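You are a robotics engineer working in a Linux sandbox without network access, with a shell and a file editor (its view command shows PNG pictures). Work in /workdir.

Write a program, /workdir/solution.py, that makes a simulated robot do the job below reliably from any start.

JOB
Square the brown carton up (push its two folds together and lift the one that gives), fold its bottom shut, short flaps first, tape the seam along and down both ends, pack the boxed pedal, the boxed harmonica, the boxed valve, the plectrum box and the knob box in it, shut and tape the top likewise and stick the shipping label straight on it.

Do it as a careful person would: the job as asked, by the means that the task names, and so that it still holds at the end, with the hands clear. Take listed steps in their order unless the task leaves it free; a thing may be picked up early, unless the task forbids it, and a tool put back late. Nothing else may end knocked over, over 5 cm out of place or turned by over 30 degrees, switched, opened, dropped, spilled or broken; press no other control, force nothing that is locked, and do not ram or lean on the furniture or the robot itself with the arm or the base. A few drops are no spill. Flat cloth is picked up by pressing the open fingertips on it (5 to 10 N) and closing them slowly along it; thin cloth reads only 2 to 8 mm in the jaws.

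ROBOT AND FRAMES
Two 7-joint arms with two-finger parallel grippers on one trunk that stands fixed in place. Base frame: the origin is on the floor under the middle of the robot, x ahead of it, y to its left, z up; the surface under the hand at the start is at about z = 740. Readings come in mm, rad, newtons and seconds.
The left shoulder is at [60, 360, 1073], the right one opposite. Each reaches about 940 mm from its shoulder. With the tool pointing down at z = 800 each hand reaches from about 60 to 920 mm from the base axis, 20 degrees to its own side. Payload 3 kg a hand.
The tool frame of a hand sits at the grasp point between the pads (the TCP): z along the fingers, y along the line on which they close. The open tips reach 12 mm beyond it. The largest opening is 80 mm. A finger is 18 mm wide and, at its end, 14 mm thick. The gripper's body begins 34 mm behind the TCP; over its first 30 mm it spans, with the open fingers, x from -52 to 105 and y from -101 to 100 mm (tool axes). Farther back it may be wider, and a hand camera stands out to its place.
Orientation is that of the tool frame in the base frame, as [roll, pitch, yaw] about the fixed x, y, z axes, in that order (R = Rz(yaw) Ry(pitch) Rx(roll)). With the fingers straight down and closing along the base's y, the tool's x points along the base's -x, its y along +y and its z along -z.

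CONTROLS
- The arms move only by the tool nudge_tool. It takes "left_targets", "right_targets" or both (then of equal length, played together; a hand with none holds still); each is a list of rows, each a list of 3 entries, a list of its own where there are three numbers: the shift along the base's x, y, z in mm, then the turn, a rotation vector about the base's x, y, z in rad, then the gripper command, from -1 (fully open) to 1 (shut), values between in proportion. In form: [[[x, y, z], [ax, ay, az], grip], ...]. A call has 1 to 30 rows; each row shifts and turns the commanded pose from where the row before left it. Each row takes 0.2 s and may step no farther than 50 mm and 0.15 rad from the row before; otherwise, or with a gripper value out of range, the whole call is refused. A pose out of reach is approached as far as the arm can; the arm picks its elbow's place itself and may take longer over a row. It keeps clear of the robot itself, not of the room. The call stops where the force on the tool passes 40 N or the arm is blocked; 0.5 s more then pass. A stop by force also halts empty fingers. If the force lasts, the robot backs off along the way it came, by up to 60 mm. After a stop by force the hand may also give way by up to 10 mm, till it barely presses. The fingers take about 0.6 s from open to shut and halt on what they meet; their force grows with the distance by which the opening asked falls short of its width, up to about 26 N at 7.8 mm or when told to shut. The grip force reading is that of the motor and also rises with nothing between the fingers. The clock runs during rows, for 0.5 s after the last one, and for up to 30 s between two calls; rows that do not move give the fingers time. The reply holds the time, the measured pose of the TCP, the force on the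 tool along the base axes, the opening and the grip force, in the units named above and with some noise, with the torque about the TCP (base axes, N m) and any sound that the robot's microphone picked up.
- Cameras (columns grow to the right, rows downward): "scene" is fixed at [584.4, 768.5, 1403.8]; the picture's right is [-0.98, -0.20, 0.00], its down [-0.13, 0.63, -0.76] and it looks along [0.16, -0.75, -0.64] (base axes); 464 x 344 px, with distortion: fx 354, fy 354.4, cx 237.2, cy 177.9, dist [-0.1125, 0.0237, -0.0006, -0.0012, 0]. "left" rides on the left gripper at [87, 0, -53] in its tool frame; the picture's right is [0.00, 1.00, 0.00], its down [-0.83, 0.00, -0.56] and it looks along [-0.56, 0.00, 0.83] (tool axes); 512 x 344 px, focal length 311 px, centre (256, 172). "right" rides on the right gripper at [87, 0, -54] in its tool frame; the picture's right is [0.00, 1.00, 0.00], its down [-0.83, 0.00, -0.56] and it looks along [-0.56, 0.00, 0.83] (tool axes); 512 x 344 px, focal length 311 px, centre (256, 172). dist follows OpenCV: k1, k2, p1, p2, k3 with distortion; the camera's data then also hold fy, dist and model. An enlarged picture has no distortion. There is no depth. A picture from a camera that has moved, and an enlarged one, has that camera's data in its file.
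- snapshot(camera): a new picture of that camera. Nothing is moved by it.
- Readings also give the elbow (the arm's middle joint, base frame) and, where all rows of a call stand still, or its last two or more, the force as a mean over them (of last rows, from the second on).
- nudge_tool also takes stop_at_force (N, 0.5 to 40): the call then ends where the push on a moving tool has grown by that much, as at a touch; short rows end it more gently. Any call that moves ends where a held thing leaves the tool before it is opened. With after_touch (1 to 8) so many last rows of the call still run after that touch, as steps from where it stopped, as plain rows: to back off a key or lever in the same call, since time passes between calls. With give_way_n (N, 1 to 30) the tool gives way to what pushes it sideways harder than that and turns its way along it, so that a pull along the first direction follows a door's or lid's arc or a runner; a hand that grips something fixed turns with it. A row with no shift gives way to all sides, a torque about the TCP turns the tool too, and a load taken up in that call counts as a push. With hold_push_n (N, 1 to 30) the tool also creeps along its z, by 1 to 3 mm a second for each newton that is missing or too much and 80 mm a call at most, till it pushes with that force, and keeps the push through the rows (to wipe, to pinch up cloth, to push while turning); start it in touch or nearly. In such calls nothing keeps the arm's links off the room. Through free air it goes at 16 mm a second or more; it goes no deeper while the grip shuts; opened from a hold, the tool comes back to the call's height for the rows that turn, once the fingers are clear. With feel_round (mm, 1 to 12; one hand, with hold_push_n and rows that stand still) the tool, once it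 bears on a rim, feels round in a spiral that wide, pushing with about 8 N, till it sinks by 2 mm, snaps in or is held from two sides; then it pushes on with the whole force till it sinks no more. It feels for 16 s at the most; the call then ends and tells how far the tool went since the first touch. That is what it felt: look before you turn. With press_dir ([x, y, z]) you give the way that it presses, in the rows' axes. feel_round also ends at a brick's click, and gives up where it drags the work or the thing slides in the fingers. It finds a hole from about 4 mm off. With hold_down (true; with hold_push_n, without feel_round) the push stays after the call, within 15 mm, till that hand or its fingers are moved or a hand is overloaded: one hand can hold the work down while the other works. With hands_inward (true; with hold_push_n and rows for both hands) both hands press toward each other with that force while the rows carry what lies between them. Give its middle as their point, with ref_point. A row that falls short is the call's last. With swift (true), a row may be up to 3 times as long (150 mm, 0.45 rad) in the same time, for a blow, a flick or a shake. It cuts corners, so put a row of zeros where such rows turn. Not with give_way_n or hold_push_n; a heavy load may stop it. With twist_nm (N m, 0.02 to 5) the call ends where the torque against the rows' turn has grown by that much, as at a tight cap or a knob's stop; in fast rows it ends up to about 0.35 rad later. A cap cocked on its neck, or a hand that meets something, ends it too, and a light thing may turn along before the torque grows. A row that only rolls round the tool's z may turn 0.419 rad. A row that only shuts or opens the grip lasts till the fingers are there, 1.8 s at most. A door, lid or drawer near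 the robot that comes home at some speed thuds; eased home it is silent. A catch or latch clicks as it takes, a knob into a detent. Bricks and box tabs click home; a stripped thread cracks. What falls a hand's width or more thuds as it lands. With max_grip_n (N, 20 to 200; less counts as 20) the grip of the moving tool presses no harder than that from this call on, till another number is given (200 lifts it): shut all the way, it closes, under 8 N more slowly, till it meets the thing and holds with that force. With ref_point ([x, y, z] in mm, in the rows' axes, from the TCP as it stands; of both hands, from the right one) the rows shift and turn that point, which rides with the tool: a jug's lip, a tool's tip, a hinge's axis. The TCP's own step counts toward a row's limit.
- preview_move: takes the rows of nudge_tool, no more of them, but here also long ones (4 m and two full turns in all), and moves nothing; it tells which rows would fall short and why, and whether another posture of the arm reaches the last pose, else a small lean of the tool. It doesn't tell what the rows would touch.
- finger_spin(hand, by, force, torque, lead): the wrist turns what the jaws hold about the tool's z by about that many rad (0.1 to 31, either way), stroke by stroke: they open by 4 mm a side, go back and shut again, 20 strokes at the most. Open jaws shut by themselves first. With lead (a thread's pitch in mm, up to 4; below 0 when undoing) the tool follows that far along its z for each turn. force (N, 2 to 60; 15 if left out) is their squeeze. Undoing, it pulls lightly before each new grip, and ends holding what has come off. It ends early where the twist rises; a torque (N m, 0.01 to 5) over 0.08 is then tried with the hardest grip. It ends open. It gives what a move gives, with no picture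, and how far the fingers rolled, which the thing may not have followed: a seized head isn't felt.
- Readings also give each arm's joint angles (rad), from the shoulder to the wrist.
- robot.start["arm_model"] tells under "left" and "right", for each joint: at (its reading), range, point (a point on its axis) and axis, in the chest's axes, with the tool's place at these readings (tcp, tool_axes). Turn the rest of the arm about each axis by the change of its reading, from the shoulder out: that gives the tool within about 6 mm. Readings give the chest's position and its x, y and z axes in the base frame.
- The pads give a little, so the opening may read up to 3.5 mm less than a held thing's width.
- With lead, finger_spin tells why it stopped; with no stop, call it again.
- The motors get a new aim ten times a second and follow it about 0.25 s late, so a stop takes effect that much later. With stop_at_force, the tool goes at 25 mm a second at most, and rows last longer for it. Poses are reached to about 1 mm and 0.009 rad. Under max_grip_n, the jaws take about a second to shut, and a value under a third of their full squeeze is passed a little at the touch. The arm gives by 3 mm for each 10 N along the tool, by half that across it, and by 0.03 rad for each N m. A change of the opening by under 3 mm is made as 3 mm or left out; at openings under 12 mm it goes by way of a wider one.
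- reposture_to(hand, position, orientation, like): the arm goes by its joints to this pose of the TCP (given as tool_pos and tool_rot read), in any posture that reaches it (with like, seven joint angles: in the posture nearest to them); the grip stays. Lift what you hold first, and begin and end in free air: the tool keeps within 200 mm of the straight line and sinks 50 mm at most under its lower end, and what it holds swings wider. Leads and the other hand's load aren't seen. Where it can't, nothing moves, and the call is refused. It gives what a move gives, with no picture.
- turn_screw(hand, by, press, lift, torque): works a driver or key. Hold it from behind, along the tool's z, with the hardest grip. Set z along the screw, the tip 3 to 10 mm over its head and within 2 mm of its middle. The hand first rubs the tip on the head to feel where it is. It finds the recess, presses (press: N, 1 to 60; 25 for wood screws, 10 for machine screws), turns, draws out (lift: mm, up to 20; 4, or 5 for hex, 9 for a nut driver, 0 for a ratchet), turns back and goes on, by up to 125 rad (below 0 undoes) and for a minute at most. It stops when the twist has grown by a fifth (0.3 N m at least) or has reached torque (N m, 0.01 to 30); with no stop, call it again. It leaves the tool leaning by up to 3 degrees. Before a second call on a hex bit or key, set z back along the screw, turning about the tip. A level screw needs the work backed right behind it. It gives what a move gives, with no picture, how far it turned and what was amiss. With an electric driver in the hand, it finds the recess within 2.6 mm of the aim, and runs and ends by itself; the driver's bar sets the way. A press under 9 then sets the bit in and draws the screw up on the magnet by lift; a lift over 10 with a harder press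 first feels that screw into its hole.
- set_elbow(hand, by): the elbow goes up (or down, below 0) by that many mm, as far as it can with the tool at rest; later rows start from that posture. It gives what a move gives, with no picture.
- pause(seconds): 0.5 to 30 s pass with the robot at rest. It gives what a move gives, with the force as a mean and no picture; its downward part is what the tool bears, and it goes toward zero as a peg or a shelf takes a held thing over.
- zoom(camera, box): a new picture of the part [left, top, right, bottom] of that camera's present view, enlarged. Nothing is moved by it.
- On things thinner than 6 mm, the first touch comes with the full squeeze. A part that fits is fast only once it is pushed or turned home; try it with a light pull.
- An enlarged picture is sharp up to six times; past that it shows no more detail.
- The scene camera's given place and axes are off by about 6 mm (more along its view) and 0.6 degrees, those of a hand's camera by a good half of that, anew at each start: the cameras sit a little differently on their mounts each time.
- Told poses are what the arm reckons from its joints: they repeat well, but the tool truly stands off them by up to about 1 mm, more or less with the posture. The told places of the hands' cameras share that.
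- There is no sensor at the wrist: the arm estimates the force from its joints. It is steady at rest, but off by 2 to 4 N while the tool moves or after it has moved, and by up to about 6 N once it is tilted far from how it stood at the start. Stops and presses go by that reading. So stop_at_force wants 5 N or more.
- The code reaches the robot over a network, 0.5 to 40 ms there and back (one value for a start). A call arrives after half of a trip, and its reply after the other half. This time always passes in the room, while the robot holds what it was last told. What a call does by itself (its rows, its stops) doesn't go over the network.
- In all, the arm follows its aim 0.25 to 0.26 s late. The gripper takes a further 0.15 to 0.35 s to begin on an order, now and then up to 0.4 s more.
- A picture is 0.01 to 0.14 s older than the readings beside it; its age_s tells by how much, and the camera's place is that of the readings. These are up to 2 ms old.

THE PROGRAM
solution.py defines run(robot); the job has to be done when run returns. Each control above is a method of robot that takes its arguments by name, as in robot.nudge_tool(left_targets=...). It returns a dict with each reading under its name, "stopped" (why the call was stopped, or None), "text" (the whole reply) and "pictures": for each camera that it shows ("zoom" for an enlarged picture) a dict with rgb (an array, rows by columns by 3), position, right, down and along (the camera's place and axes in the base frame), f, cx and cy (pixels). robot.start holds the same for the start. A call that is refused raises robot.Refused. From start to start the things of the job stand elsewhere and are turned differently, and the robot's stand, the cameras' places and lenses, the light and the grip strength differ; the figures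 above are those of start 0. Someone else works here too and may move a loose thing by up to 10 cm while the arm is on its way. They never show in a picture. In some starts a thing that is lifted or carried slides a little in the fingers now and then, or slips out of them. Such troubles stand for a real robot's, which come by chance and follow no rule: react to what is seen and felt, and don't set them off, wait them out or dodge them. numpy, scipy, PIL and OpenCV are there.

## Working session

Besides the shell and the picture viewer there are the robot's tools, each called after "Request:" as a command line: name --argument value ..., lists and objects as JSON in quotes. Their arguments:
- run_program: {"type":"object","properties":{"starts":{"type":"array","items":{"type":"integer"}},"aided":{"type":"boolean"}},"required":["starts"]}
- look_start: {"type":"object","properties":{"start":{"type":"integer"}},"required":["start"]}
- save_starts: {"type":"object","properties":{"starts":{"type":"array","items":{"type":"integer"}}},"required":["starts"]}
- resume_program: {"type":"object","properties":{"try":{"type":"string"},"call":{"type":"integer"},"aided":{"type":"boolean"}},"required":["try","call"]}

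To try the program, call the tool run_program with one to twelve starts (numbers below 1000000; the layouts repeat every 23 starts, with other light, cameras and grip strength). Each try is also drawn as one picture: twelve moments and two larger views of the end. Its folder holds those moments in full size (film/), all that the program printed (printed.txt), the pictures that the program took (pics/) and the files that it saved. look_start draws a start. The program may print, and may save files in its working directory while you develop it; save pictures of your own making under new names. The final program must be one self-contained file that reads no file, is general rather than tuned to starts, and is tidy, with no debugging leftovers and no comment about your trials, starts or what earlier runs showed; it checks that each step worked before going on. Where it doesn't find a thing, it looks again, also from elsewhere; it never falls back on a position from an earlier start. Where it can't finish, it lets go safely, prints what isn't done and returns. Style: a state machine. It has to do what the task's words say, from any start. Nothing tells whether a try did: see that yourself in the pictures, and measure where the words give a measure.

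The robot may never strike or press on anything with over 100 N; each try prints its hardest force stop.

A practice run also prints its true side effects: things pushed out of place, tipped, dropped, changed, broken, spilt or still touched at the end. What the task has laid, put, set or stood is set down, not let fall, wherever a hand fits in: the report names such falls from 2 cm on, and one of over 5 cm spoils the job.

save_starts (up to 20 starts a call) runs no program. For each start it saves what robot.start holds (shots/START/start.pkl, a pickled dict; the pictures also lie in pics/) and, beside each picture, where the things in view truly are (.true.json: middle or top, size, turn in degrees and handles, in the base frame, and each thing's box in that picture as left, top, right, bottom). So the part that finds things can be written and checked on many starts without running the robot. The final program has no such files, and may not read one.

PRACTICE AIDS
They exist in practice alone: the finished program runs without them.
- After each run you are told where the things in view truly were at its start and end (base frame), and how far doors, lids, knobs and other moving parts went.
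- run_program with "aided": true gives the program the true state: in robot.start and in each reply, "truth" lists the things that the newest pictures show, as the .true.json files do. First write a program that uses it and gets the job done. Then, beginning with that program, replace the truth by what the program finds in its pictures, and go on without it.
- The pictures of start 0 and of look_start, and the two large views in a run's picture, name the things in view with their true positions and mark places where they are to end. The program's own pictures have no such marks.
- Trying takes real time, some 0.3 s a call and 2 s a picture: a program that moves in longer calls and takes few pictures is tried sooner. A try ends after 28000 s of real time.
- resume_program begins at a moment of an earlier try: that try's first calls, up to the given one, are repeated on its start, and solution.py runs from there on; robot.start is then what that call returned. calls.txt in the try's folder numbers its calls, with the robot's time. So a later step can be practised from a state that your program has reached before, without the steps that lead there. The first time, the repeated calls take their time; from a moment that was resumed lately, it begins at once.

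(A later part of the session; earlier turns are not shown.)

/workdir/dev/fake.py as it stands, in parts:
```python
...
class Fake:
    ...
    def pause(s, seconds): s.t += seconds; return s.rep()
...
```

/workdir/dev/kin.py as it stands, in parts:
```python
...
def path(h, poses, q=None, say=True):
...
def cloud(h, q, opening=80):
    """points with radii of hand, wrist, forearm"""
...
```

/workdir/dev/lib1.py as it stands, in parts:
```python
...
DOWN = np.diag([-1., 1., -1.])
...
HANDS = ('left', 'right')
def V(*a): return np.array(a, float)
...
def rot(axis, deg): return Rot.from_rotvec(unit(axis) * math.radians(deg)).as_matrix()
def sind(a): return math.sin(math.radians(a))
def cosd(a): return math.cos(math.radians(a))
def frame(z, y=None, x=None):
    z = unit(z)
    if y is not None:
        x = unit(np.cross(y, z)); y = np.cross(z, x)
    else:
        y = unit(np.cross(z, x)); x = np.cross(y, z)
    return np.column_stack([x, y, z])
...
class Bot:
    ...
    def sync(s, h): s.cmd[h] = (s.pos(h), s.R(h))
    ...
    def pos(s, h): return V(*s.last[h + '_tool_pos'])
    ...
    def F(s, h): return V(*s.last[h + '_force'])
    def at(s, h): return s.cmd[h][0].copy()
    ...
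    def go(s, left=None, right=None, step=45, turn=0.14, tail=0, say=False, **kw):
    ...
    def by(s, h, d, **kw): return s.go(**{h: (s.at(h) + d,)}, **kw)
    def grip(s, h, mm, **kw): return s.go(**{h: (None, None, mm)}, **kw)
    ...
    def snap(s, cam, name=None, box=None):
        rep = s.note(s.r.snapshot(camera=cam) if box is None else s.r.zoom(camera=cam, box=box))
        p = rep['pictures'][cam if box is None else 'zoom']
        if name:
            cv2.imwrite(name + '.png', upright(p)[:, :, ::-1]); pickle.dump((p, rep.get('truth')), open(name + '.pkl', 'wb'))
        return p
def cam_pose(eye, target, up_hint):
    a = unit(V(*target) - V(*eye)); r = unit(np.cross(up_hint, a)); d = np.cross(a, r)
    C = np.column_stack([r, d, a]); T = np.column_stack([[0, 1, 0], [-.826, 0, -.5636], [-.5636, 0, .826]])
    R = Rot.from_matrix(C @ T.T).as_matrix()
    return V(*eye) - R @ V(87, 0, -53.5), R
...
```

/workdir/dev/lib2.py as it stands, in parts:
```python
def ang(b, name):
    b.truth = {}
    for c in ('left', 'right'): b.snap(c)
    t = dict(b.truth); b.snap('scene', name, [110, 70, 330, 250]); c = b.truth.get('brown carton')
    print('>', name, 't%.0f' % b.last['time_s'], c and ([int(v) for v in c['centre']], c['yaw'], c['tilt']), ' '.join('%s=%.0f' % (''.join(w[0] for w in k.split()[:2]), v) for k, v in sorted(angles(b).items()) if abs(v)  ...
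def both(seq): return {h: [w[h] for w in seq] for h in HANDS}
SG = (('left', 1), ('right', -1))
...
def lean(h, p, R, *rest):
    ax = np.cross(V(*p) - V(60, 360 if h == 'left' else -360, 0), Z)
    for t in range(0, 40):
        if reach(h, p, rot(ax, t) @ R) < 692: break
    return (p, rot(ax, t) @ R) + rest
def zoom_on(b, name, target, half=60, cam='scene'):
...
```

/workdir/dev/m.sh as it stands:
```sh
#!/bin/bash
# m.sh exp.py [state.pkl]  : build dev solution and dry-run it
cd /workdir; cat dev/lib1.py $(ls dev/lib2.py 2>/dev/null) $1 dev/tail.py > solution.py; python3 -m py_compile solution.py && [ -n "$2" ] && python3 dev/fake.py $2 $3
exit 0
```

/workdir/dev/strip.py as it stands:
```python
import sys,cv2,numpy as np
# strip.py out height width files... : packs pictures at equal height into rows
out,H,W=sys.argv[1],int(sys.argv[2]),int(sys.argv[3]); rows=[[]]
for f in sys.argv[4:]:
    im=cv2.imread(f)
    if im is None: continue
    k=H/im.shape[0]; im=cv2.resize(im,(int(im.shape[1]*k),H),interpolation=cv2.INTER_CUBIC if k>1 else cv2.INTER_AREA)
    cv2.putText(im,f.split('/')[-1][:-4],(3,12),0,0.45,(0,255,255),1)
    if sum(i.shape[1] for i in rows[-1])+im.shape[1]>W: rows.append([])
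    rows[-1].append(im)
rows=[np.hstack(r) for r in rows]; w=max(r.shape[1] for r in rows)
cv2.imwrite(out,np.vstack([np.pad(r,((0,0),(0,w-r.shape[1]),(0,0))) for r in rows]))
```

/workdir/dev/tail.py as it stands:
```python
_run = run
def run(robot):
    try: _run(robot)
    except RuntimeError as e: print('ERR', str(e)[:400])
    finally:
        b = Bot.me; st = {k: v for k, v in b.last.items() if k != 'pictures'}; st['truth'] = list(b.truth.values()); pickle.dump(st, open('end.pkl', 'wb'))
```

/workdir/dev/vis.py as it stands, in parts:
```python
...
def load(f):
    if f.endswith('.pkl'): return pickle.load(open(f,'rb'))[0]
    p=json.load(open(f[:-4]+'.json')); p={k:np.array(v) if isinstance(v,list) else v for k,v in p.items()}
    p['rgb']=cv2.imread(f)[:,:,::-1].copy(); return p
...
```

```bash
cd /workdir && cat > dev/lib3.py <<'E'
class Box:
    def __init__(s, x, y, psi, rim):
        s.c = V(x, y, 0); s.psi = psi; s.rim = rim; s.T = V(-cosd(psi), sind(psi), 0); s.M = V(sind(psi), cosd(psi), 0)
    def P(s, t, m, h): return s.c + t * s.T + m * s.M + (s.rim + h) * Z
    def flap(s, n, t, r, d):
        half, h = (111.75, -4) if abs(n @ s.T) > .7 else (76.7, 0)
        return s.P(0, 0, h) + n * (half - r * sind(t) + d * cosd(t)) + (r * cosd(t) + d * sind(t)) * Z
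def true_box(b, k, name=None):
    for cam in ('scene', 'left', 'right'):
        b.truth = {}
        if cam == 'scene': zoom_on(b, name, k.P(0, 0, 0), 70)
        else: b.snap(cam)
        c = b.truth.get('brown carton')
        if c: break
    psi = (-c['yaw'] - k.psi + 90) % 180 - 90 + k.psi; M = V(sind(psi), cosd(psi), 0); p = V(*c['centre'])
    p = p + M * 76.7 * np.sign((k.c - p) @ M); print('   box', p, psi)
    return Box(p[0], p[1], psi, k.rim)
def pinch_yaw(b, k, k2):
    def pinch(f, dz=0):
        psi = k.psi + (k2.psi - k.psi) * f; c = k.c + (k2.c - k.c) * f
        return Box(c[0], c[1], psi, k.rim).P(111.75, 0, 51 + dz), rot(Z, 90 - psi) @ DOWN
    b.go(left=[pinch(0, 70) + (40,), pinch(0)], step=30); b.grip('left', 0, tail=3)
    b.go(left=[pinch(0, 8)] + [pinch(f, 12) for f in np.linspace(0, 1, 12)] + [pinch(1, 0)], step=10, say=True)
    b.grip('left', 30, tail=3); b.by('left', 70 * Z)
def splay_long(b, k, far=-80):
    def splay(t, up=0): return {h: lean(h, k.flap(s * k.M, t, 62, -2) - 9 * s * k.M + (12 + up) * Z, frame(-Z - s * k.M * .12, x=s * k.M), 0) for h, s in SG}
    b.go(**{h: (k.P(0, 150 * s, 140), frame(-Z, x=s * k.M), 0) for h, s in SG})
    b.go(**splay(4, 50)); b.go(**splay(4))
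    b.go(**both([splay(t) for t in range(-10, far - 1, -10)]), step=8, say=True)
    b.go(**splay(-60, 110), step=20)
def fold_short(b, k):
    def short(t, r=55, up=0): return {h: lean(h, k.flap(s * k.T, t, r, 2) + (12 + up) * Z + s * k.T * (9 if t < 90 else -9 if t > 90 else 0), frame(-Z - s * k.T * .1, x=s * k.T), 0) for h, s in SG}
    b.go(**{h: (w[0] + 120 * s * k.M,) + w[1:] for (h, s), w in zip(SG, short(-14, up=70).values())})
    b.go(**short(-14, up=70)); b.go(**short(-14))
    b.go(**both([short(t, 55 - max(0, t - 40) * .4) for t in range(0, 101, 10)] + [short(115, 31), short(130, 31), short(145, 31)]), step=6, say=True)
    b.r.pause(seconds=18); ang(b, 'short')
    b.go(**short(130, 31, 110), step=15)
    b.go(**{h: (b.at(h) + 150 * s * k.M + 30 * Z,) for h, s in SG})
def fold_long(b, k):
    def long(t, r, up=0, out=0):
        q = 15 * np.clip(t / 60, 0, 1); o = {}
        for h, s in SG:
            R = frame(-Z * cosd(q) - s * k.M * sind(q), x=s * k.M)
            o[h] = (k.flap(s * k.M, t, r, 2) + R @ V(9, 0, -12) + up * Z + out * s * k.M + s * k.T * 22 * q / 15, R, 0)
        return o
    b.go(**long(-37, 55, 70, 22)); b.go(**long(-37, 55, 0, 22), step=20)
    b.go(**both([long(t, 55 - max(0, t - 20) * .23) for t in range(-30, 81, 10)]), step=8, say=True)
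    b.go(**long(88, 40), step=4, say=True); b.r.pause(seconds=8)
    b.go(**long(88, 40, 80, 20), step=15)
def hold_flaps(b, k):
    RH = frame(-Z * cosd(12) - k.T * sind(12), x=k.T)
    b.go(right=[(k.P(0, -250, 120), DOWN)], left=[(k.P(60, 0, 115), RH, 60)])
    b.go(left=(k.P(60, 0, 68),)); b.go(left=(k.P(60, 0, 17),), step=5)
    b.go(left=(k.P(60, 0, 8),), step=3); b.go(left=(None,), tail=5, hold_push_n=24, hold_down=True, say=True)
GUN_G = rot(Y, 17.4); ROLLER = V(-175.5, -33.3, 55.7)
def gun_at(k, t, h, th):
    R = rot(Z, -k.psi) @ rot(Y, th - 90) @ frame(Y, x=Z) @ GUN_G.T
    return k.P(t, 0, h + 1.5) - R @ ROLLER, R
def where(b, k):
    p = b.pos('right') + b.R('right') @ ROLLER - k.P(0, 0, 1.5); F = b.F('right')
    print('   roller t %.1f m %.1f h %.1f  Ft %.1f Fz %.1f o%.1f' % (p @ k.T, p @ k.M, p[2], F @ k.T, F[2], b.last['right_opening']), np.round(b.last['right_joint angles'], 2).tolist())
def pick_gun(b, p, yaw):
    RG = rot(Z, yaw) @ rot(Y, -17) @ DOWN
    b.go(right=[(p - 95 * RG[:, 2], RG, 50), (p,)], step=30); b.grip('right', 0, tail=4)
    b.by('right', 90 * Z, step=15); b.by('right', 210 * Z)
    R0 = frame(Y, x=Z) @ GUN_G.T
    b.go(right=(V(790, p[1] + 17, 940) - R0 @ ROLLER, R0))
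def put_gun(b, p, yaw):
    RG = rot(Z, yaw) @ rot(Y, -17) @ DOWN; R0 = frame(Y, x=Z) @ GUN_G.T
    b.go(right=(V(790, p[1] + 17, 940) - R0 @ ROLLER, R0)); b.go(right=(p + 300 * Z, RG)); b.go(right=(p + 30 * Z,)); b.go(right=(p + 1 * Z,), step=5, say=True)
    b.grip('right', 50, tail=4); b.go(right=(p - 120 * RG[:, 2],))
E
sed -i 's#$(ls dev/lib2.py 2>/dev/null)#dev/lib2.py dev/lib3.py#' dev/m.sh
cat > dev/e20.py <<'E'
def run(robot):
    b = Bot(robot)
    k = Box(699.5, -14.5, 91, 917); k2 = Box(684, -15, 9, 917)
    pinch_yaw(b, k, k2); k = true_box(b, k2, 'yawed')
    splay_long(b, k); k = true_box(b, k, 'splayed')
    fold_short(b, k); k = true_box(b, k, 'short')
    fold_long(b, k); k = true_box(b, k, 'long')
    hold_flaps(b, k); k = true_box(b, k, 'held')
    pick_gun(b, V(728, -307, 770), 0)
    b.go(right=gun_at(k, -150, 45, 90)); where(b, k)
E
dev/m.sh dev/e20.py runs/031_start0/end.pkl
```

```text
!! call 3 left at [574.   2. 968.]: err 0 mm 0 deg SW 548 q [ 0.5  0.3  0.1  1.9 -0.   0.9  2.1]
!! call 4 left at [574.   2. 968.]: err 0 mm 0 deg SW 548 q [ 0.5  0.3  0.1  1.9 -0.   0.9  2.1]
!! call 5 left at [ 574.    2. 1003.]: err 0 mm 0 deg SW 556 q [ 0.5  0.3  0.1  1.9 -0.   1.   2. ]
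!! call 8 left at [ 818.  -16. 1055.]: err 328 mm 45 deg SW 719 q [ 0.5  1.4 -0.   0.5  0.   2.  -2.2]
!! call 8 hands gap 12 at [ 801.  -15. 1054.] [ 545.  -69. 1056.]
!! call 9 left at [ 842.  -18. 1057.]: err 468 mm 115 deg SW 719 q [ 0.2  1.7  0.6  0.5 -0.   3.  -1.9]
!! call 10 left at [ 820.  -18. 1052.]: err 420 mm 115 deg SW 719 q [ 0.1  1.7  0.7  0.5  0.3  2.8 -1.7]
!! call 10 hands gap -64 at [ 761.  -17. 1041.] [ 639.  -15. 1041.]
dry run ok 44 calls 106 s
```

```bash
cd /workdir && sed -i 's#rot(Z, 90 - psi) @ DOWN#rot(Z, -90 - psi) @ DOWN#; s#^def true_box(b, k, name=None):#def true_box(b, k, name=None):\n    if type(b.r).__name__ == "Fake": return k#' dev/lib3.py && dev/m.sh dev/e20.py runs/031_start0/end.pkl
```

```text
!! call 14 hands gap -19 at [613.  -4. 922.] [755. -27. 922.]
!! call 19 hands gap -18 at [ 608.   -3. 1017.] [ 761.  -28. 1017.]
!! call 36 right at [ 806. -294. 1114.]: err 0 mm 0 deg SW 711 q [-0.3  0.9  0.3  0.8  0.7  1.7  1.1]
!! call 37 right at [ 865.  -45. 1148.]: err 0 mm 0 deg SW 713 q [0.  1.  0.4 0.7 0.9 1.1 1.6]
dry run ok 37 calls 100 s
```

```bash
cd /workdir && python3 - <<'E'
s=open('dev/lib3.py').read()
a=s.index('def fold_short'); z=s.index('def fold_long')
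s=s[:a]+'''def touch(h, k, n, t, r, R, side=1, shift=0):
    N = side * (n * cosd(t) + Z * sind(t))
    for _ in range(2):
        p = k.flap(n, t, r, 2 * side) - R @ V(9 * np.clip(-N @ R[:, 0] / .15, -1, 1), 0, 12) + shift
        R = lean(h, p, R)[1]
    return p, R, 0
def fold_short(b, k):
    def short(t, r=55, up=0):
        q = {'left': np.interp(t, (0, 60), (8, 22)), 'right': np.interp(t, (0, 60), (5, 10))}
        return {h: touch(h, k, s * k.T, t, r, frame(-Z * cosd(q[h]) - s * k.T * sind(q[h]), x=s * k.T), shift=up * Z) for h, s in SG}
    b.go(**{h: (w[0] + 120 * s * k.M,) + w[1:] for (h, s), w in zip(SG, short(-14, up=70).values())})
    b.go(**short(-14, up=70)); b.go(**short(-14))
    b.go(**both([short(t, 55 - max(0, t - 40) * .4) for t in range(0, 101, 10)] + [short(115, 31), short(130, 31), short(143, 31)]), step=6, say=True)
    b.r.pause(seconds=18); ang(b, 'short')
    b.go(**short(130, 31, 110), step=15)
    b.go(**{h: (b.at(h) + 150 * s * k.M + 30 * Z,) for h, s in SG})
'''+s[z:]
s=s.replace("V(790, p[1] + 17, 940)","V(740, p[1] + 17, 930)")
open('dev/lib3.py','w').write(s)
s=open('dev/e20.py').read().replace('684','675').replace("b.go(right=gun_at(k, -150, 45, 90))","p, R = gun_at(k, -142, -58, 90); b.go(right=[(p - 150 * k.M, R), (p, R)])")
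open('dev/e20.py','w').write(s)
E
dev/m.sh dev/e20.py runs/031_start0/end.pkl
```

```text
dry run ok 37 calls 101 s
```

Request:
resume_program --try "runs/031_start0" --call 71 --aided true

```text
start 0: the program ran to its end; ended at 221 s after 27 calls; force stops 1, the hardest at 42 N; side effects: order carton back bottom is still touched; order carton front bottom is still touched; picture: runs/042_start0/film.png
truly, at the start (base frame, mm): brown carton middle [740.0, 44.0, 742.0], turned -88.0 degrees; boxed pedal middle [875.0, 295.0, 764.0], turned -90.0 degrees; brown carton inside top [695.0, 42.0, 818.0], turned -88.0 degrees; boxed harmonica middle [795.0, 295.0, 757.0], turned -90.0 degrees; boxed valve middle [725.0, 295.0, 759.0], turned -90.0 degrees; plectrum box middle [655.0, 337.0, 756.0], turned -90.0 degrees; knob box middle [655.0, 253.0, 758.0], turned -90.0 degrees; shipping label middle [774.0, -450.0, 815.0], turned -90.0 degrees; brown carton back bottom flap middle [657.0, -109.0, 751.0], turned to 0.0 degrees (shut 90.0, open 0.0); red tape gun middle [770.0, -290.0, 769.0], turned 0.0 degrees; brown carton back wall middle [745.0, -106.0, 751.0], turned to 178.0 degrees (shut 90.0, open 0.0); brown carton back top flap middle [834.0, -103.0, 751.0], turned to 0.0 degrees (shut 90.0, open 0.0); brown carton left bottom flap middle [654.0, 76.0, 748.0], turned to 0.0 degrees (shut 90.0, open 0.0); goods board middle [765.0, 295.0, 744.0], turned -90.0 degrees; brown carton front bottom flap middle [651.0, 40.0, 742.0], turned to 0.0 degrees (shut 90.0, open 0.0); label feeder middle [800.0, -450.0, 777.0], turned -90.0 degrees
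truly, at the end (base frame, mm): brown carton middle [667.0, -88.0, 866.0], turned -7.0 degrees; boxed pedal middle [875.0, 295.0, 764.0], turned -90.0 degrees; brown carton inside top [677.0, -12.0, 911.0], turned -7.0 degrees; boxed harmonica middle [795.0, 295.0, 757.0], turned -90.0 degrees; boxed valve middle [725.0, 295.0, 759.0], turned -90.0 degrees; plectrum box middle [655.0, 337.0, 756.0], turned -90.0 degrees; knob box middle [655.0, 253.0, 758.0], turned -90.0 degrees; shipping label middle [774.0, -450.0, 815.0], turned -90.0 degrees; brown carton back bottom flap middle [684.0, 52.0, 953.0], turned to 19.0 degrees (shut 90.0, open 0.0); brown carton front bottom flap middle [669.0, -77.0, 954.0], turned to 16.9 degrees (shut 90.0, open 0.0); brown carton right bottom flap middle [750.0, -21.0, 919.0], turned to 80.8 degrees (shut 90.0, open 0.0); brown carton back wall middle [685.0, 64.0, 866.0], turned to 89.9 degrees (shut 90.0, open 0.0); brown carton left bottom flap middle [603.0, -3.0, 917.0], turned to 83.8 degrees (shut 90.0, open 0.0); brown carton right wall middle [787.0, -25.0, 866.0], turned to 90.1 degrees (shut 90.0, open 0.0); brown carton left wall middle [565.0, 1.0, 866.0], turned to 90.1 degrees (shut 90.0, open 0.0); brown carton front top flap middle [667.0, -88.0, 778.0], turned to 0.0 degrees (shut 90.0, open 0.0)
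truly, parts that move: brown carton back bottom flap turns from 90 (shut) to 0 (open) degrees: 0 at the start, -77.5 to 19 on the way, 19 at the end; brown carton back wall turns from 90 (shut) to 0 (open) degrees: 178 at the start, 89.6 to 178 on the way, 89.9 at the end; brown carton back top flap turns from 90 (shut) to 0 (open) degrees: 0 at the start, -0.2 to 1.1 on the way, 1.1 at the end; brown carton left bottom flap turns from 90 (shut) to 0 (open) degrees: 0 at the start, 0 to 138.5 on the way, 83.8 at the end; brown carton front bottom flap turns from 90 (shut) to 0 (open) degrees: 0 at the start, -78.6 to 16.9 on the way, 16.9 at the end; brown carton right bottom flap turns from 90 (shut) to 0 (open) degrees: -0 at the start, -0 to 131.9 on the way, 80.8 at the end; brown carton right wall turns from 90 (shut) to 0 (open) degrees: 90.4 at the start, 87.4 to 90.4 on the way, 90.1 at the end; brown carton left wall turns from 90 (shut) to 0 (open) degrees: 90.4 at the start, 87.4 to 90.4 on the way, 90.1 at the end
t163 l p[565.   2. 968.] e1 F[ 3. -0.  1.] o3.2 
> yawed t165 ([664, -88, 866], -7.0, 90)  gun None FL [ 1. -0. -0.] FR [-1. -0. -2.] []
   box [673.3 -11.9 866. ] 7.0
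t174 l p[689. 114. 946.] e4 F[ 1. -2.  6.] o0.0 r p[ 658. -139.  944.] e3 F[-2.  0.  3.] o0.0 
> splayed t176 ([664, -88, 866], -7.0, 90) bb=-37 fb=-38 ft=1 gun None FL [ 1.  1. -1.] FR [-1. -1. -3.] []
   box [673.3 -11.9 866. ] 7.0
t188 l p[588.  -1. 908.] e5 F[ 8. -2.  6.] o0.0 r p[753. -21. 906.] e5 F[-9.  2.  6.] o0.0 
> short t188 ([664, -86, 866], -7.0, 90) bb=-40 bw=92 lb=138 lw=88 rb=132 rw=88
> short t211 ([666, -89, 866], -7.0, 90) bb=-37 fb=-38 lb=84 rb=80 gun None FL [ 0. -0. -0.] FR [-3. -1. -2.] []
   box [675.3 -12.9 866. ] 7.0
t221 l p[675.  63. 973.] e0 F[1. 6. 2.] o10.0 r p[690. -92. 969.] e0 F[-2. -4. -0.] o0.0 stopped in row 20 (left hand): the force on the tool passed its limit at 42 N (the reading
ERR stopped in row 20 (left hand): the force on the tool passed its limit at 42 N (the readings are from after the stop); the commanded pose is now the measured one
```

View /workdir/runs/042_start0/film.png

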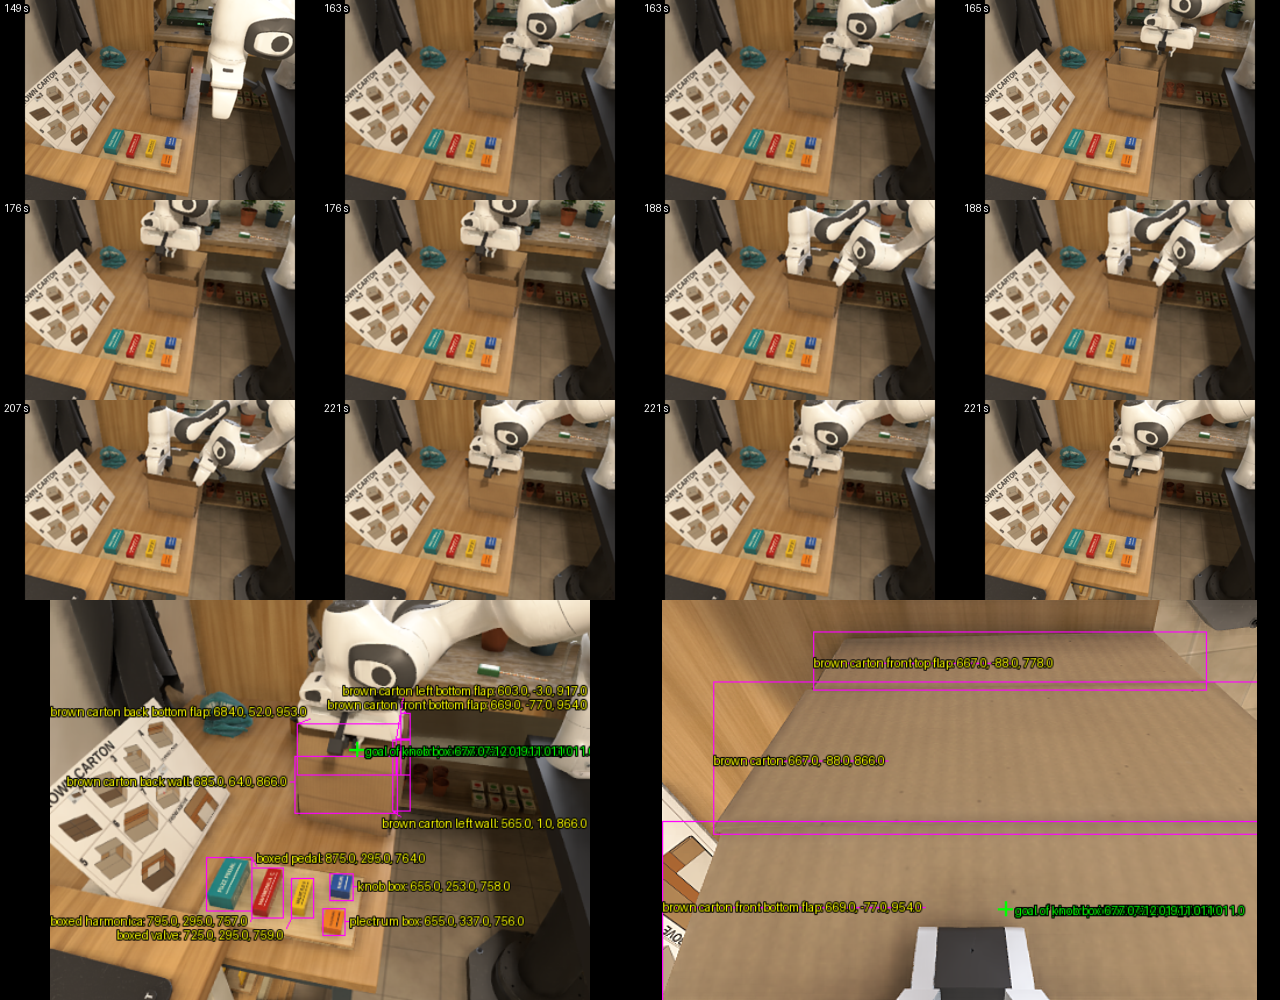

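```bash
cd /workdir && ls runs/042_start0 runs/042_start0/film; tail -5 runs/042_start0/calls.txt | cut -c1-600; python3 - <<'E'
import pickle,sys,numpy as np
sys.path.insert(0,'dev'); import kin
st=pickle.load(open('runs/042_start0/end.pkl','rb'))
print(st['text'])
q={h:np.array(st[h+'_joint angles']) for h in ('left','right')}
print(kin.gap(kin.cloud('left',q['left'],0),kin.cloud('right',q['right'],0)))
for h in q: print(kin.fk(h,q[h])[3].round())
E
```

```text
runs/042_start0:
calls.txt
end.pkl
film
film.png
pics
printed.txt
short.pkl
short.png
solution.py
splayed.pkl
splayed.png
yawed.pkl
yawed.png

runs/042_start0/film:
00_149s.png
01_163s.png
02_163s.png
03_165s.png
04_176s.png
05_176s.png
06_188s.png
07_188s.png
08_207s.png
09_221s.png
10_221s.png
11_221s.png
94 211.2 s nudge_tool
95 211.2 s zoom
96 214.2 s nudge_tool
97 216.2 s nudge_tool
98 220.8 s nudge_tool
time_s: 220.8
left_tool_pos: [674.7, 62.6, 972.8]
left_tool_rot: [3.138, 0.169, 1.463]
left_force: [1.4, 5.5, 2.2]
left_wrist_torque: [0.11, 0.36, -0.15]
left_opening: 10.0
left_finger_force: 0.1
left_joint angles: [0.227, 0.483, 0.222, 1.682, 0.072, 0.932, -1.299]
left_elbow: [268.0, 292.9, 1315.0]
right_tool_pos: [689.8, -91.7, 969.0]
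right_tool_rot: [-3.136, 0.168, -1.712]
right_force: [-2.2, -3.5, -0.3]
right_wrist_torque: [-0.36, -0.21, 0.29]
right_opening: 0.0
right_finger_force: 15.0
right_joint angles: [0.01, 0.504, 0.421, 1.71, -0.073, 0.878, -1.011]
right_elbow: [278.0, -324.0, 1312.9]
left joints allow a turn about the tool's z of: [2.793, -3.665]
right joints allow a turn about the tool's z of: [3.316, -2.967]
chest position: [0.3, 0.1, 1073.1]
chest axes: [[1.0, 0.0, -0.0003], [0.0, 1.0, 0.0], [0.0003, 0.0, 1.0]]
stops so far: 2, the hardest at 42 N
stopped in row 20 (left hand): the force on the tool passed its limit at 42 N (the readings are from after the stop); the commanded pose is now the measured one
64.55753653097892
[[  60.  360. 1073.]
 [  60.  360. 1073.]
 [ 203.  327. 1353.]
 [ 268.  293. 1315.]
 [ 596.  129. 1173.]
 [ 596.  129. 1173.]
 [ 676.   79. 1072.]]
[[  60. -360. 1073.]
 [  60. -360. 1073.]
 [ 213. -358. 1350.]
 [ 278. -324. 1313.]
 [ 603. -161. 1166.]
 [ 603. -161. 1166.]
 [ 687. -108. 1068.]]
```

```bash
cd /workdir
python3 - <<'E'
s=open('dev/lib3.py').read()
s=s.replace("def splay_long(b, k, far=-80):","def splay_long(b, k, far=-95):")
s=s.replace("range(-10, far - 1, -10)]), step=8, say=True)","np.linspace(-10, far, 9)]), step=8, say=True); b.r.pause(seconds=12)")
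s=s.replace("""[short(115, 31), short(130, 31), short(143, 31)]), step=6, say=True)
""","""[short(115, 31), short(130, 30), short(146, 29)]), step=6, say=True)
    goal = short(146, 29)
    for _ in range(3): b.go(**{h: (b.at(h) + goal[h][0] - b.pos(h),) for h in HANDS}, step=3, tail=5, say=True)
""")
s=s.replace("""            o[h] = (k.flap(s * k.M, t, r, 2) + R @ V(9, 0, -12)""","""            o[h] = ((k.flap(s * k.M, t, r, 2) if t > 0 else k.flap(s * k.M, t, 75, 2) - 20 * Z) + R @ V(9, 0, -12)""")
s=s.replace("b.go(**long(-37, 55, 70, 22)); b.go(**long(-37, 55, 0, 22), step=20)","b.go(**long(-60, 55, 70, 14)); b.go(**long(-60, 55, 0, 14), step=20)")
s=s.replace("for t in range(-30, 81, 10)]), step=8","for t in range(-60, 81, 10)]), step=8")
s=s.replace("b.go(**splay(-60, 110), step=20)","b.go(**splay(-60, 20), step=15); b.go(**splay(-60, 110), step=20)")
open('dev/lib3.py','w').write(s)
s=open('dev/e20.py').read().replace("    k = Box(699.5, -14.5, 91, 917); k2 = Box(675, -15, 9, 917)\n    pinch_yaw(b, k, k2); k = true_box(b, k2, 'yawed')\n","    k = Box(699.5, -14.5, 91, 917); k2 = Box(675, -15, 9, 917)\n    pinch_yaw(b, k, k2); k = true_box(b, k2, 'yawed')\n")
open('dev/e20.py','w').write(s)
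E
dev/m.sh dev/e20.py runs/031_start0/end.pkl
```

```text
dry run ok 42 calls 120 s
```

Request:
resume_program --try "runs/031_start0" --call 71 --aided true

```text
start 0: the program ran to its end; ended at 269 s after 46 calls; force stops 0; side effects: order carton back bottom is still touched; order carton front bottom is still touched; picture: runs/043_start0/film.png
truly, at the start (base frame, mm): brown carton middle [740.0, 44.0, 742.0], turned -88.0 degrees; boxed pedal middle [875.0, 295.0, 764.0], turned -90.0 degrees; brown carton inside top [695.0, 42.0, 818.0], turned -88.0 degrees; boxed harmonica middle [795.0, 295.0, 757.0], turned -90.0 degrees; boxed valve middle [725.0, 295.0, 759.0], turned -90.0 degrees; plectrum box middle [655.0, 337.0, 756.0], turned -90.0 degrees; knob box middle [655.0, 253.0, 758.0], turned -90.0 degrees; shipping label middle [774.0, -450.0, 815.0], turned -90.0 degrees; brown carton back bottom flap middle [657.0, -109.0, 751.0], turned to 0.0 degrees (shut 90.0, open 0.0); red tape gun middle [770.0, -290.0, 769.0], turned 0.0 degrees; brown carton back wall middle [745.0, -106.0, 751.0], turned to 178.0 degrees (shut 90.0, open 0.0); brown carton back top flap middle [834.0, -103.0, 751.0], turned to 0.0 degrees (shut 90.0, open 0.0); brown carton left bottom flap middle [654.0, 76.0, 748.0], turned to 0.0 degrees (shut 90.0, open 0.0); goods board middle [765.0, 295.0, 744.0], turned -90.0 degrees; brown carton front bottom flap middle [651.0, 40.0, 742.0], turned to 0.0 degrees (shut 90.0, open 0.0); label feeder middle [800.0, -450.0, 777.0], turned -90.0 degrees
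truly, at the end (base frame, mm): brown carton middle [673.0, -93.0, 866.0], turned -5.0 degrees; boxed pedal middle [875.0, 295.0, 764.0], turned -90.0 degrees; brown carton inside top [680.0, -16.0, 911.0], turned -5.0 degrees; boxed harmonica middle [795.0, 295.0, 757.0], turned -90.0 degrees; boxed valve middle [725.0, 295.0, 759.0], turned -90.0 degrees; plectrum box middle [655.0, 337.0, 756.0], turned -90.0 degrees; knob box middle [655.0, 253.0, 758.0], turned -90.0 degrees; shipping label middle [774.0, -450.0, 815.0], turned -90.0 degrees; brown carton left bottom flap middle [606.0, -8.0, 913.0], turned to 90.0 degrees (shut 90.0, open 0.0); brown carton front bottom flap middle [677.0, -55.0, 917.0], turned to 90.3 degrees (shut 90.0, open 0.0); brown carton back bottom flap middle [682.0, 23.0, 917.0], turned to 90.3 degrees (shut 90.0, open 0.0); brown carton left wall middle [568.0, -5.0, 866.0], turned to 90.8 degrees (shut 90.0, open 0.0); brown carton back wall middle [685.0, 61.0, 866.0], turned to 89.2 degrees (shut 90.0, open 0.0); brown carton right bottom flap middle [752.0, -24.0, 913.0], turned to 90.0 degrees (shut 90.0, open 0.0); brown carton left top flap middle [568.0, -5.0, 781.0], turned to -0.0 degrees (shut 90.0, open 0.0); brown carton front top flap middle [673.0, -92.0, 778.0], turned to 1.6 degrees (shut 90.0, open 0.0)
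truly, parts that move: brown carton back bottom flap turns from 90 (shut) to 0 (open) degrees: 0 at the start, -93.4 to 90.3 on the way, 90.3 at the end; brown carton back wall turns from 90 (shut) to 0 (open) degrees: 178 at the start, 89.1 to 178 on the way, 89.2 at the end; brown carton back top flap turns from 90 (shut) to 0 (open) degrees: 0 at the start, -0.2 to 0.2 on the way, -0.2 at the end; brown carton left bottom flap turns from 90 (shut) to 0 (open) degrees: 0 at the start, 0 to 150 on the way, 90 at the end; brown carton front bottom flap turns from 90 (shut) to 0 (open) degrees: 0 at the start, -94.6 to 90.3 on the way, 90.3 at the end; brown carton right bottom flap turns from 90 (shut) to 0 (open) degrees: -0 at the start, -0 to 143.5 on the way, 90 at the end; brown carton right wall turns from 90 (shut) to 0 (open) degrees: 90.4 at the start, 87.6 to 90.9 on the way, 90.8 at the end; brown carton left wall turns from 90 (shut) to 0 (open) degrees: 90.4 at the start, 87.6 to 90.9 on the way, 90.8 at the end
t163 l p[566.   2. 969.] e1 F[ 3. -0. -0.] o3.2 
> yawed t166 ([664, -88, 866], -7.0, 90)  gun None FL [ 2. -1. -2.] FR [-1. -0. -2.] []
   box [673.3 -11.9 866. ] 7.0
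t175 l p[690. 116. 929.] e4 F[ 1. -2.  7.] o0.0 r p[ 658. -140.  928.] e2 F[-2.  1.  4.] o0.0 
> splayed t190 ([664, -89, 866], -7.0, 90) bb=-55 fb=-56 gun None FL [ 1.  0. -1.] FR [-2. -1. -3.] []
   box [673.3 -12.9 866. ] 7.0
t201 l p[586.  -3. 908.] e3 F[6. 2. 4.] o0.0 r p[757. -22. 905.] e3 F[-7. -0.  6.] o0.0 
t203 l p[584.  -1. 904.] e4 F[ 7. -0.  2.] o0.0 r p[758. -24. 904.] e4 F[-6.  2.  5.] o0.0 
t205 l p[584.  -2. 904.] e3 F[ 6. -1.  4.] o0.0 r p[758. -25. 903.] e4 F[-7.  2.  5.] o0.0 
t207 l p[584.  -1. 904.] e3 F[5. 0. 1.] o0.0 r p[758. -25. 902.] e4 F[-6.  2.  5.] o0.0 
> short t207 ([663, -89, 866], -7.0, 90) bb=-55 bw=92 lb=149 lw=88 rb=144 rw=88
> short t229 ([668, -90, 866], -6.0, 90) bb=-55 fb=-56 ft=1 lb=90 rb=87 gun None FL [ 2. -0.  0.] FR [-1.  0. -2.] []
   box [676.  -13.7 866. ] 6.0
t239 l p[659.  34. 941.] e6 F[ 3. -3.  8.] o0.0 r p[694. -62. 940.] e5 F[-2.  2.  9.] o0.0 
t240 l p[659.  33. 937.] e8 F[ 0. -4. 13.] o0.0 r p[694. -61. 936.] e7 F[ 0.  4. 10.] o0.0 
> long t251 ([673, -92, 866], -5.0, 90) bb=45 fb=49 ft=1 lb=90 rb=88 gun None FL [ 3. -0.  0.] FR [-2. -1. -3.] []
   box [679.7 -15.6 866. ] 5.0
t260 l p[621. -12. 932.] e0 F[-4.  1. 24.] o58.8 
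> held t260 ([673, -92, 866], -5.0, 90) bb=90 fb=90 ft=1 lb=90 rb=90 gun None FL [-4.  1. 24.] FR [-1.  0. -2.] []
   box [679.7 -15.6 866. ] 5.0
t269 r p[ 729. -306. 1070.] e0 F[-1. -2. -3.] o0.0 stopped in row 5 (right hand): the held thing left the tool; the commanded pose is now the
ERR stopped in row 5 (right hand): the held thing left the tool; the commanded pose is now the measured one
```

```bash
cd /workdir && ls runs/043_start0/film; tail -8 runs/043_start0/calls.txt; python3 dev/strip.py tmp/a.png 400 1600 runs/043_start0/film/09* runs/043_start0/film/10* runs/043_start0/film/11*; python3 - <<'E'
import pickle
print(pickle.load(open('/workdir/runs/043_start0/end.pkl','rb'))['text'][-900:])
E
```

```text
00_149s.png
01_157s.png
02_166s.png
03_166s.png
04_175s.png
05_187s.png
06_201s.png
07_225s.png
08_239s.png
09_254s.png
10_267s.png
11_269s.png
110 257.1 s nudge_tool
111 258.3 s nudge_tool
112 260.0 s nudge_tool
113 260.0 s zoom
114 262.7 s nudge_tool
115 264.6 s nudge_tool
116 267.1 s nudge_tool
117 268.7 s nudge_tool
: [-3.14, 0.215, 3.051]
left_force: [-3.4, 0.0, 23.2]
left_still pressing with: 24
left_wrist_torque: [0.27, 0.52, 0.09]
left_opening: 58.8
left_finger_force: 0.1
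left_joint angles: [0.6, 0.452, -0.002, 1.869, -0.173, 0.637, 0.637]
left_elbow: [235.0, 239.9, 1321.2]
right_tool_pos: [729.2, -306.3, 1069.7]
right_tool_rot: [-3.138, 0.293, 3.14]
right_force: [-0.8, -1.8, -2.8]
right_wrist_torque: [-0.03, -0.05, 0.23]
right_opening: 0.0
right_finger_force: 20.5
right_joint angles: [-0.086, 0.239, 0.183, 1.854, -0.103, 0.763, 0.15]
right_elbow: [213.8, -358.1, 1360.9]
right joints allow a turn about the tool's z of: [1.92, -4.189]
chest position: [-0.6, 0.0, 1073.0]
chest axes: [[1.0, -0.0001, 0.0005], [0.0001, 1.0, 0.0], [-0.0005, 0.0, 1.0]]
heard: thud
stops so far: 1, the hardest at 40 N
stopped in row 5 (right hand): the held thing left the tool; the commanded pose is now the measured one
```

View /workdir/tmp/a.png

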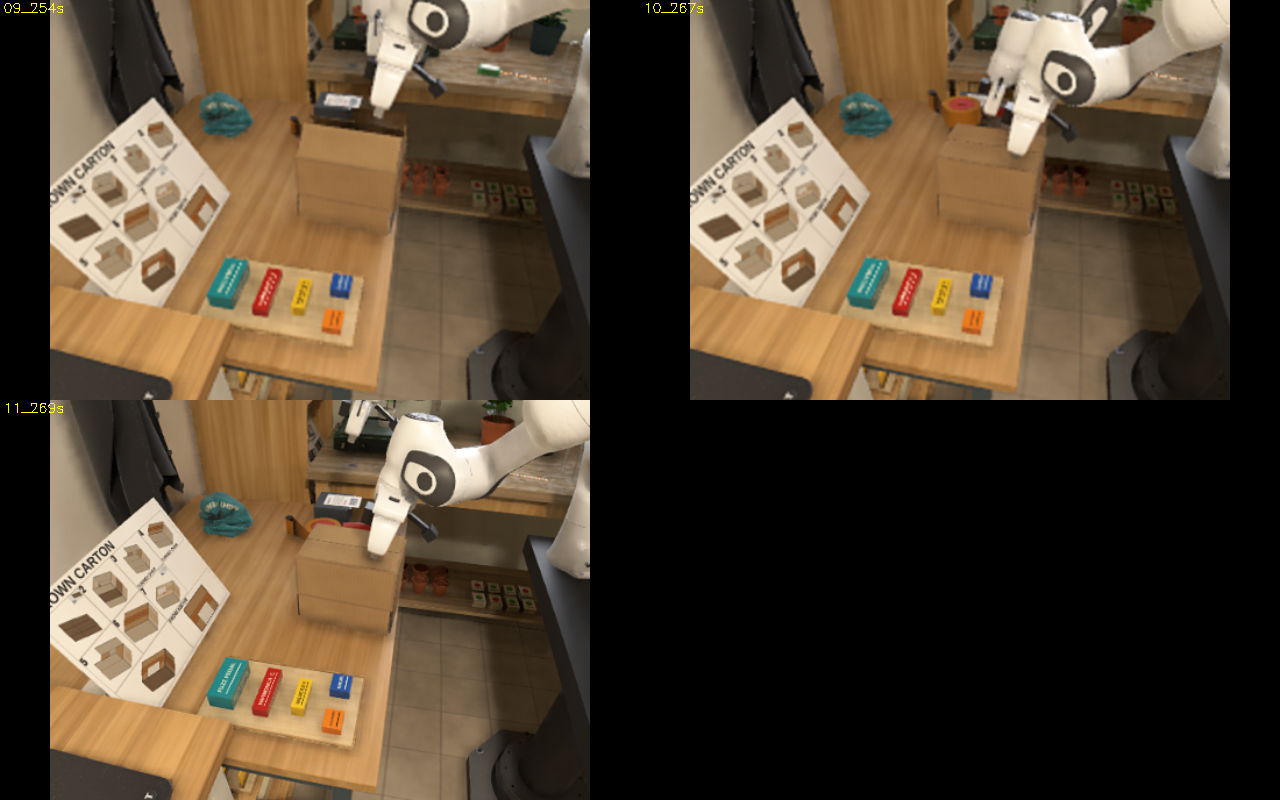

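```bash
cd /workdir && cat >> dev/lib3.py <<'E'
def tape_far(b, k):
    p, R = gun_at(k, -142, -62, 90); b.go(right=[(p - 150 * k.M, R), (p, R)]); where(b, k)
    b.go(right=gun_at(k, -115, -62, 90), step=3, tail=3); where(b, k)
    b.go(right=gun_at(k, -115, -4, 90), step=5); where(b, k)
    b.go(right=[gun_at(k, -113.5 - 8 * cosd(a), 12 * sind(a), 90) for a in (0, 30, 60, 90)] + [gun_at(k, -103, 11.5, 90), gun_at(k, -100, 8.5, 90)], step=4); where(b, k)
    b.go(right=gun_at(k, -50, 8.5, 85), step=5); where(b, k)
def rehold(b, k):
    b.go(left=(b.pos('left') + 40 * Z,), step=10); b.go(left=(k.P(60, 130, 80),))
    RL = frame(-Z * cosd(15) - k.M * sind(15), x=k.M)
    b.go(left=[(k.P(-20, 130, 70), RL, 0), (k.P(-20, 60, 35),), (k.P(-20, 57, 17),)], step=30)
    b.go(left=(None,), tail=5, hold_push_n=22, hold_down=True, press_dir=[0, 0, -1], say=True)
def tape_near(b, k):
    b.go(right=gun_at(k, 30, 8.5, 55), step=6); where(b, k)
    b.go(right=gun_at(k, 105, 9, 27), step=6); where(b, k)
    b.go(right=[gun_at(k, 113.5 + 7 * sind(a), 9.5 * cosd(a), 25) for a in (0, 30, 60, 90)], step=4); where(b, k)
    b.go(right=gun_at(k, 117.5, -12, 25), step=4); where(b, k)
    b.go(right=gun_at(k, 117.5, -72, 25), step=5); where(b, k)
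E
cat > dev/e21.py <<'E'
def run(robot):
    b = Bot(robot); k = Box(679.7, -15.6, 5.3, 917)
    pick_gun(b, V(728, -307, 770), 0)
    tape_far(b, k); zoom_on(b, 'far', k.P(-80, 0, 0), 50)
    rehold(b, k)
    tape_near(b, k); zoom_on(b, 'n0', k.P(100, 0, -20), 50)
    for n, (t, th) in enumerate(((122, 40), (124, 52), (127, 60))):
        b.go(right=gun_at(k, t, -72, th), step=5, turn=.05); where(b, k); zoom_on(b, 'n%d' % (n + 1), k.P(100, 0, -20), 50)
    b.go(right=gun_at(k, 170, -72, 60), step=5); where(b, k)
    b.go(left=(b.pos('left') + 60 * Z + 60 * k.M,), step=20)
    b.go(left=cam_pose(k.P(230, 130, 110), k.P(113, 0, -25), -Z), say=True); b.snap('left', 'near')
    zoom_on(b, 'n5', k.P(0, 0, -20), 50)
E
python3 - <<'E'
import pickle
st=pickle.load(open('/workdir/runs/043_start0/end.pkl','rb'))
st['right_joint angles']=[0.0,0.3,0.2,1.9,-0.1,1.0,0.2]; pickle.dump(st,open('/workdir/tmp/s.pkl','wb'))
E
dev/m.sh dev/e21.py runs/043_start0/end.pkl
```

```text
!! call 6 right at [ 855.  -32. 1040.]: err 0 mm 0 deg SW 707 q [0.  1.1 0.4 0.8 1.  1.1 1.4]
!! call 13 hands gap 16 at [623. -12. 974.] [ 747.  -22. 1113.]
!! call 31 left at [492.  96. 937.]: err 36 mm 12 deg SW 384 q [-1.   1.4  1.   2.5 -1.3 -0.6 -3.6]
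dry run ok 33 calls 67 s
```

```bash
cd /workdir && python3 - <<'E'
s=open('dev/e21.py').read()
a=s.index("    b.go(left=cam_pose")
s=s[:a]+"""    b.go(right=[gun_at(k, 175, 20, 60), (gun_at(k, 175, 20, 60)[0] - 200 * k.M,)])
    put_gun(b, V(728, -307, 770), 0)
    b.go(left=(k.P(190, 0, 50), DOWN, 80), say=True); b.snap('left', 'near')
    b.go(left=(k.P(60, 0, 170), DOWN, 80), say=True); b.snap('left', 'top')
    zoom_on(b, 'n5', k.P(0, 0, -20), 50)
"""
open('dev/e21.py','w').write(s)
E
dev/m.sh dev/e21.py runs/043_start0/end.pkl
```

```text
!! call 6 right at [ 855.  -32. 1040.]: err 0 mm 0 deg SW 707 q [0.  1.1 0.4 0.8 1.  1.1 1.4]
!! call 13 hands gap 16 at [623. -12. 974.] [ 747.  -22. 1113.]
dry run ok 42 calls 81 s
```

Request:
resume_program --try "runs/043_start0" --call 113 --aided true

```text
start 0: the program ran to its end; ended at 289 s after 13 calls; force stops 0; side effects: order gun is still touched; picture: runs/044_start0/film.png
truly, at the start (base frame, mm): brown carton middle [740.0, 44.0, 742.0], turned -88.0 degrees; boxed pedal middle [875.0, 295.0, 764.0], turned -90.0 degrees; brown carton inside top [695.0, 42.0, 818.0], turned -88.0 degrees; boxed harmonica middle [795.0, 295.0, 757.0], turned -90.0 degrees; boxed valve middle [725.0, 295.0, 759.0], turned -90.0 degrees; plectrum box middle [655.0, 337.0, 756.0], turned -90.0 degrees; knob box middle [655.0, 253.0, 758.0], turned -90.0 degrees; shipping label middle [774.0, -450.0, 815.0], turned -90.0 degrees; brown carton back bottom flap middle [657.0, -109.0, 751.0], turned to 0.0 degrees (shut 90.0, open 0.0); red tape gun middle [770.0, -290.0, 769.0], turned 0.0 degrees; brown carton back wall middle [745.0, -106.0, 751.0], turned to 178.0 degrees (shut 90.0,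 open 0.0); brown carton back top flap middle [834.0, -103.0, 751.0], turned to 0.0 degrees (shut 90.0, open 0.0); brown carton left bottom flap middle [654.0, 76.0, 748.0], turned to 0.0 degrees (shut 90.0, open 0.0); goods board middle [765.0, 295.0, 744.0], turned -90.0 degrees; brown carton front bottom flap middle [651.0, 40.0, 742.0], turned to 0.0 degrees (shut 90.0, open 0.0); label feeder middle [800.0, -450.0, 777.0], turned -90.0 degrees
truly, at the end (base frame, mm): brown carton middle [673.0, -91.0, 866.0], turned -5.0 degrees; boxed pedal middle [875.0, 295.0, 764.0], turned -90.0 degrees; brown carton inside top [680.0, -15.0, 911.0], turned -5.0 degrees; boxed harmonica middle [795.0, 295.0, 757.0], turned -90.0 degrees; boxed valve middle [725.0, 295.0, 759.0], turned -90.0 degrees; plectrum box middle [655.0, 337.0, 756.0], turned -90.0 degrees; knob box middle [655.0, 253.0, 758.0], turned -90.0 degrees; shipping label middle [774.0, -450.0, 815.0], turned -90.0 degrees; brown carton left bottom flap middle [606.0, -7.0, 913.0], turned to 90.2 degrees (shut 90.0, open 0.0); red tape gun middle [768.0, -25.0, 1076.0], turned -4.0 degrees; brown carton back bottom flap middle [682.0, 24.0, 917.0], turned to 90.3 degrees (shut 90.0, open 0.0); brown carton front bottom flap middle [677.0, -53.0, 917.0], turned to 90.3 degrees (shut 90.0, open 0.0); brown carton left wall middle [568.0, -4.0, 866.0], turned to 90.8 degrees (shut 90.0, open 0.0); brown carton back wall middle [685.0, 62.0, 866.0], turned to 89.2 degrees (shut 90.0, open 0.0); brown carton right bottom flap middle [753.0, -22.0, 913.0], turned to 90.2 degrees (shut 90.0, open 0.0); brown carton left top flap middle [568.0, -4.0, 782.0], turned to -0.0 degrees (shut 90.0, open 0.0)
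truly, parts that move: brown carton back bottom flap turns from 90 (shut) to 0 (open) degrees: 0 at the start, -93.4 to 90.3 on the way, 90.3 at the end; brown carton back wall turns from 90 (shut) to 0 (open) degrees: 178 at the start, 89.1 to 178 on the way, 89.2 at the end; brown carton back top flap turns from 90 (shut) to 0 (open) degrees: 0 at the start, -0.2 to 0.2 on the way, -0.2 at the end; brown carton left bottom flap turns from 90 (shut) to 0 (open) degrees: 0 at the start, 0 to 150 on the way, 90.2 at the end; brown carton front bottom flap turns from 90 (shut) to 0 (open) degrees: 0 at the start, -94.6 to 90.3 on the way, 90.3 at the end; brown carton right bottom flap turns from 90 (shut) to 0 (open) degrees: -0 at the start, -0 to 143.5 on the way, 90.2 at the end; brown carton right wall turns from 90 (shut) to 0 (open) degrees: 90.4 at the start, 87.6 to 90.9 on the way, 90.8 at the end; brown carton left wall turns from 90 (shut) to 0 (open) degrees: 90.4 at the start, 87.6 to 90.9 on the way, 90.8 at the end
   roller t -144.0 m -0.2 h -61.3  Ft 2.6 Fz -6.0 o21.8 [0.06, 1.08, 0.33, 0.82, 1.07, 1.11, 1.38]
   roller t -123.5 m -1.3 h -61.8  Ft -2.7 Fz -6.2 o22.0 [0.02, 0.93, 0.36, 1.09, 1.13, 1.04, 1.26]
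   roller t -122.3 m -1.5 h -4.3  Ft -1.4 Fz -7.2 o22.2 [0.02, 0.87, 0.36, 1.06, 1.11, 1.07, 1.35]
   roller t -101.3 m -0.5 h 12.1  Ft 0.5 Fz 2.3 o22.0 [0.0, 0.79, 0.37, 1.16, 1.13, 1.06, 1.36]
   roller t -51.6 m -0.8 h 12.0  Ft 0.3 Fz 1.3 o21.8 [-0.06, 0.55, 0.44, 1.54, 1.27, 0.96, 1.12]
> far t287 ([673, -92, 866], -5.0, 90) bb=90 fb=90 lb=90 rb=90 gun [-40.2  16.7  13.7] FL [-3.  0. 22.] FR [-0.  0.  1.] []
t289 l p[622. -10. 960.] e13 F[ 2. -1. -3.] o60.0 
ERR ['time_s: 288.8', "left joints allow a turn about the tool's z of: [4.712, -2.094]", 'stops so far: 1, the hardest at 40 N']
```

```bash
cd /workdir && python3 - <<'E'
s=open('dev/lib3.py').read()
s=s.replace("    b.go(left=(b.pos('left') + 40 * Z,), step=10); b.go(left=(k.P(60, 130, 80),))","    lift_off(b, 'left'); b.go(left=(k.P(60, 130, 80),))")
s=s.replace("def rehold(b, k):","def lift_off(b, h, d=45 * Z):\n    b.strict = False; b.by(h, d, step=10); b.sync(h); b.strict = True\ndef rehold(b, k):")
open('dev/lib3.py','w').write(s)
s=open('dev/e21.py').read()
s=s.replace("b.go(left=(b.pos('left') + 60 * Z + 60 * k.M,), step=20)","lift_off(b, 'left'); b.by('left', 40 * Z + 80 * k.M)")
s=s.replace("""    pick_gun(b, V(728, -307, 770), 0)
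    tape_far(b, k); zoom_on(b, 'far', k.P(-80, 0, 0), 50)
""","    b.cmd['right'] = gun_at(k, -50, 8.5, 85)\n")
open('dev/e21.py','w').write(s)
E
dev/m.sh dev/e21.py; tail -3 runs/044_start0/calls.txt
```

```text
124 287.2 s snapshot
125 287.3 s zoom
126 288.8 s nudge_tool
```

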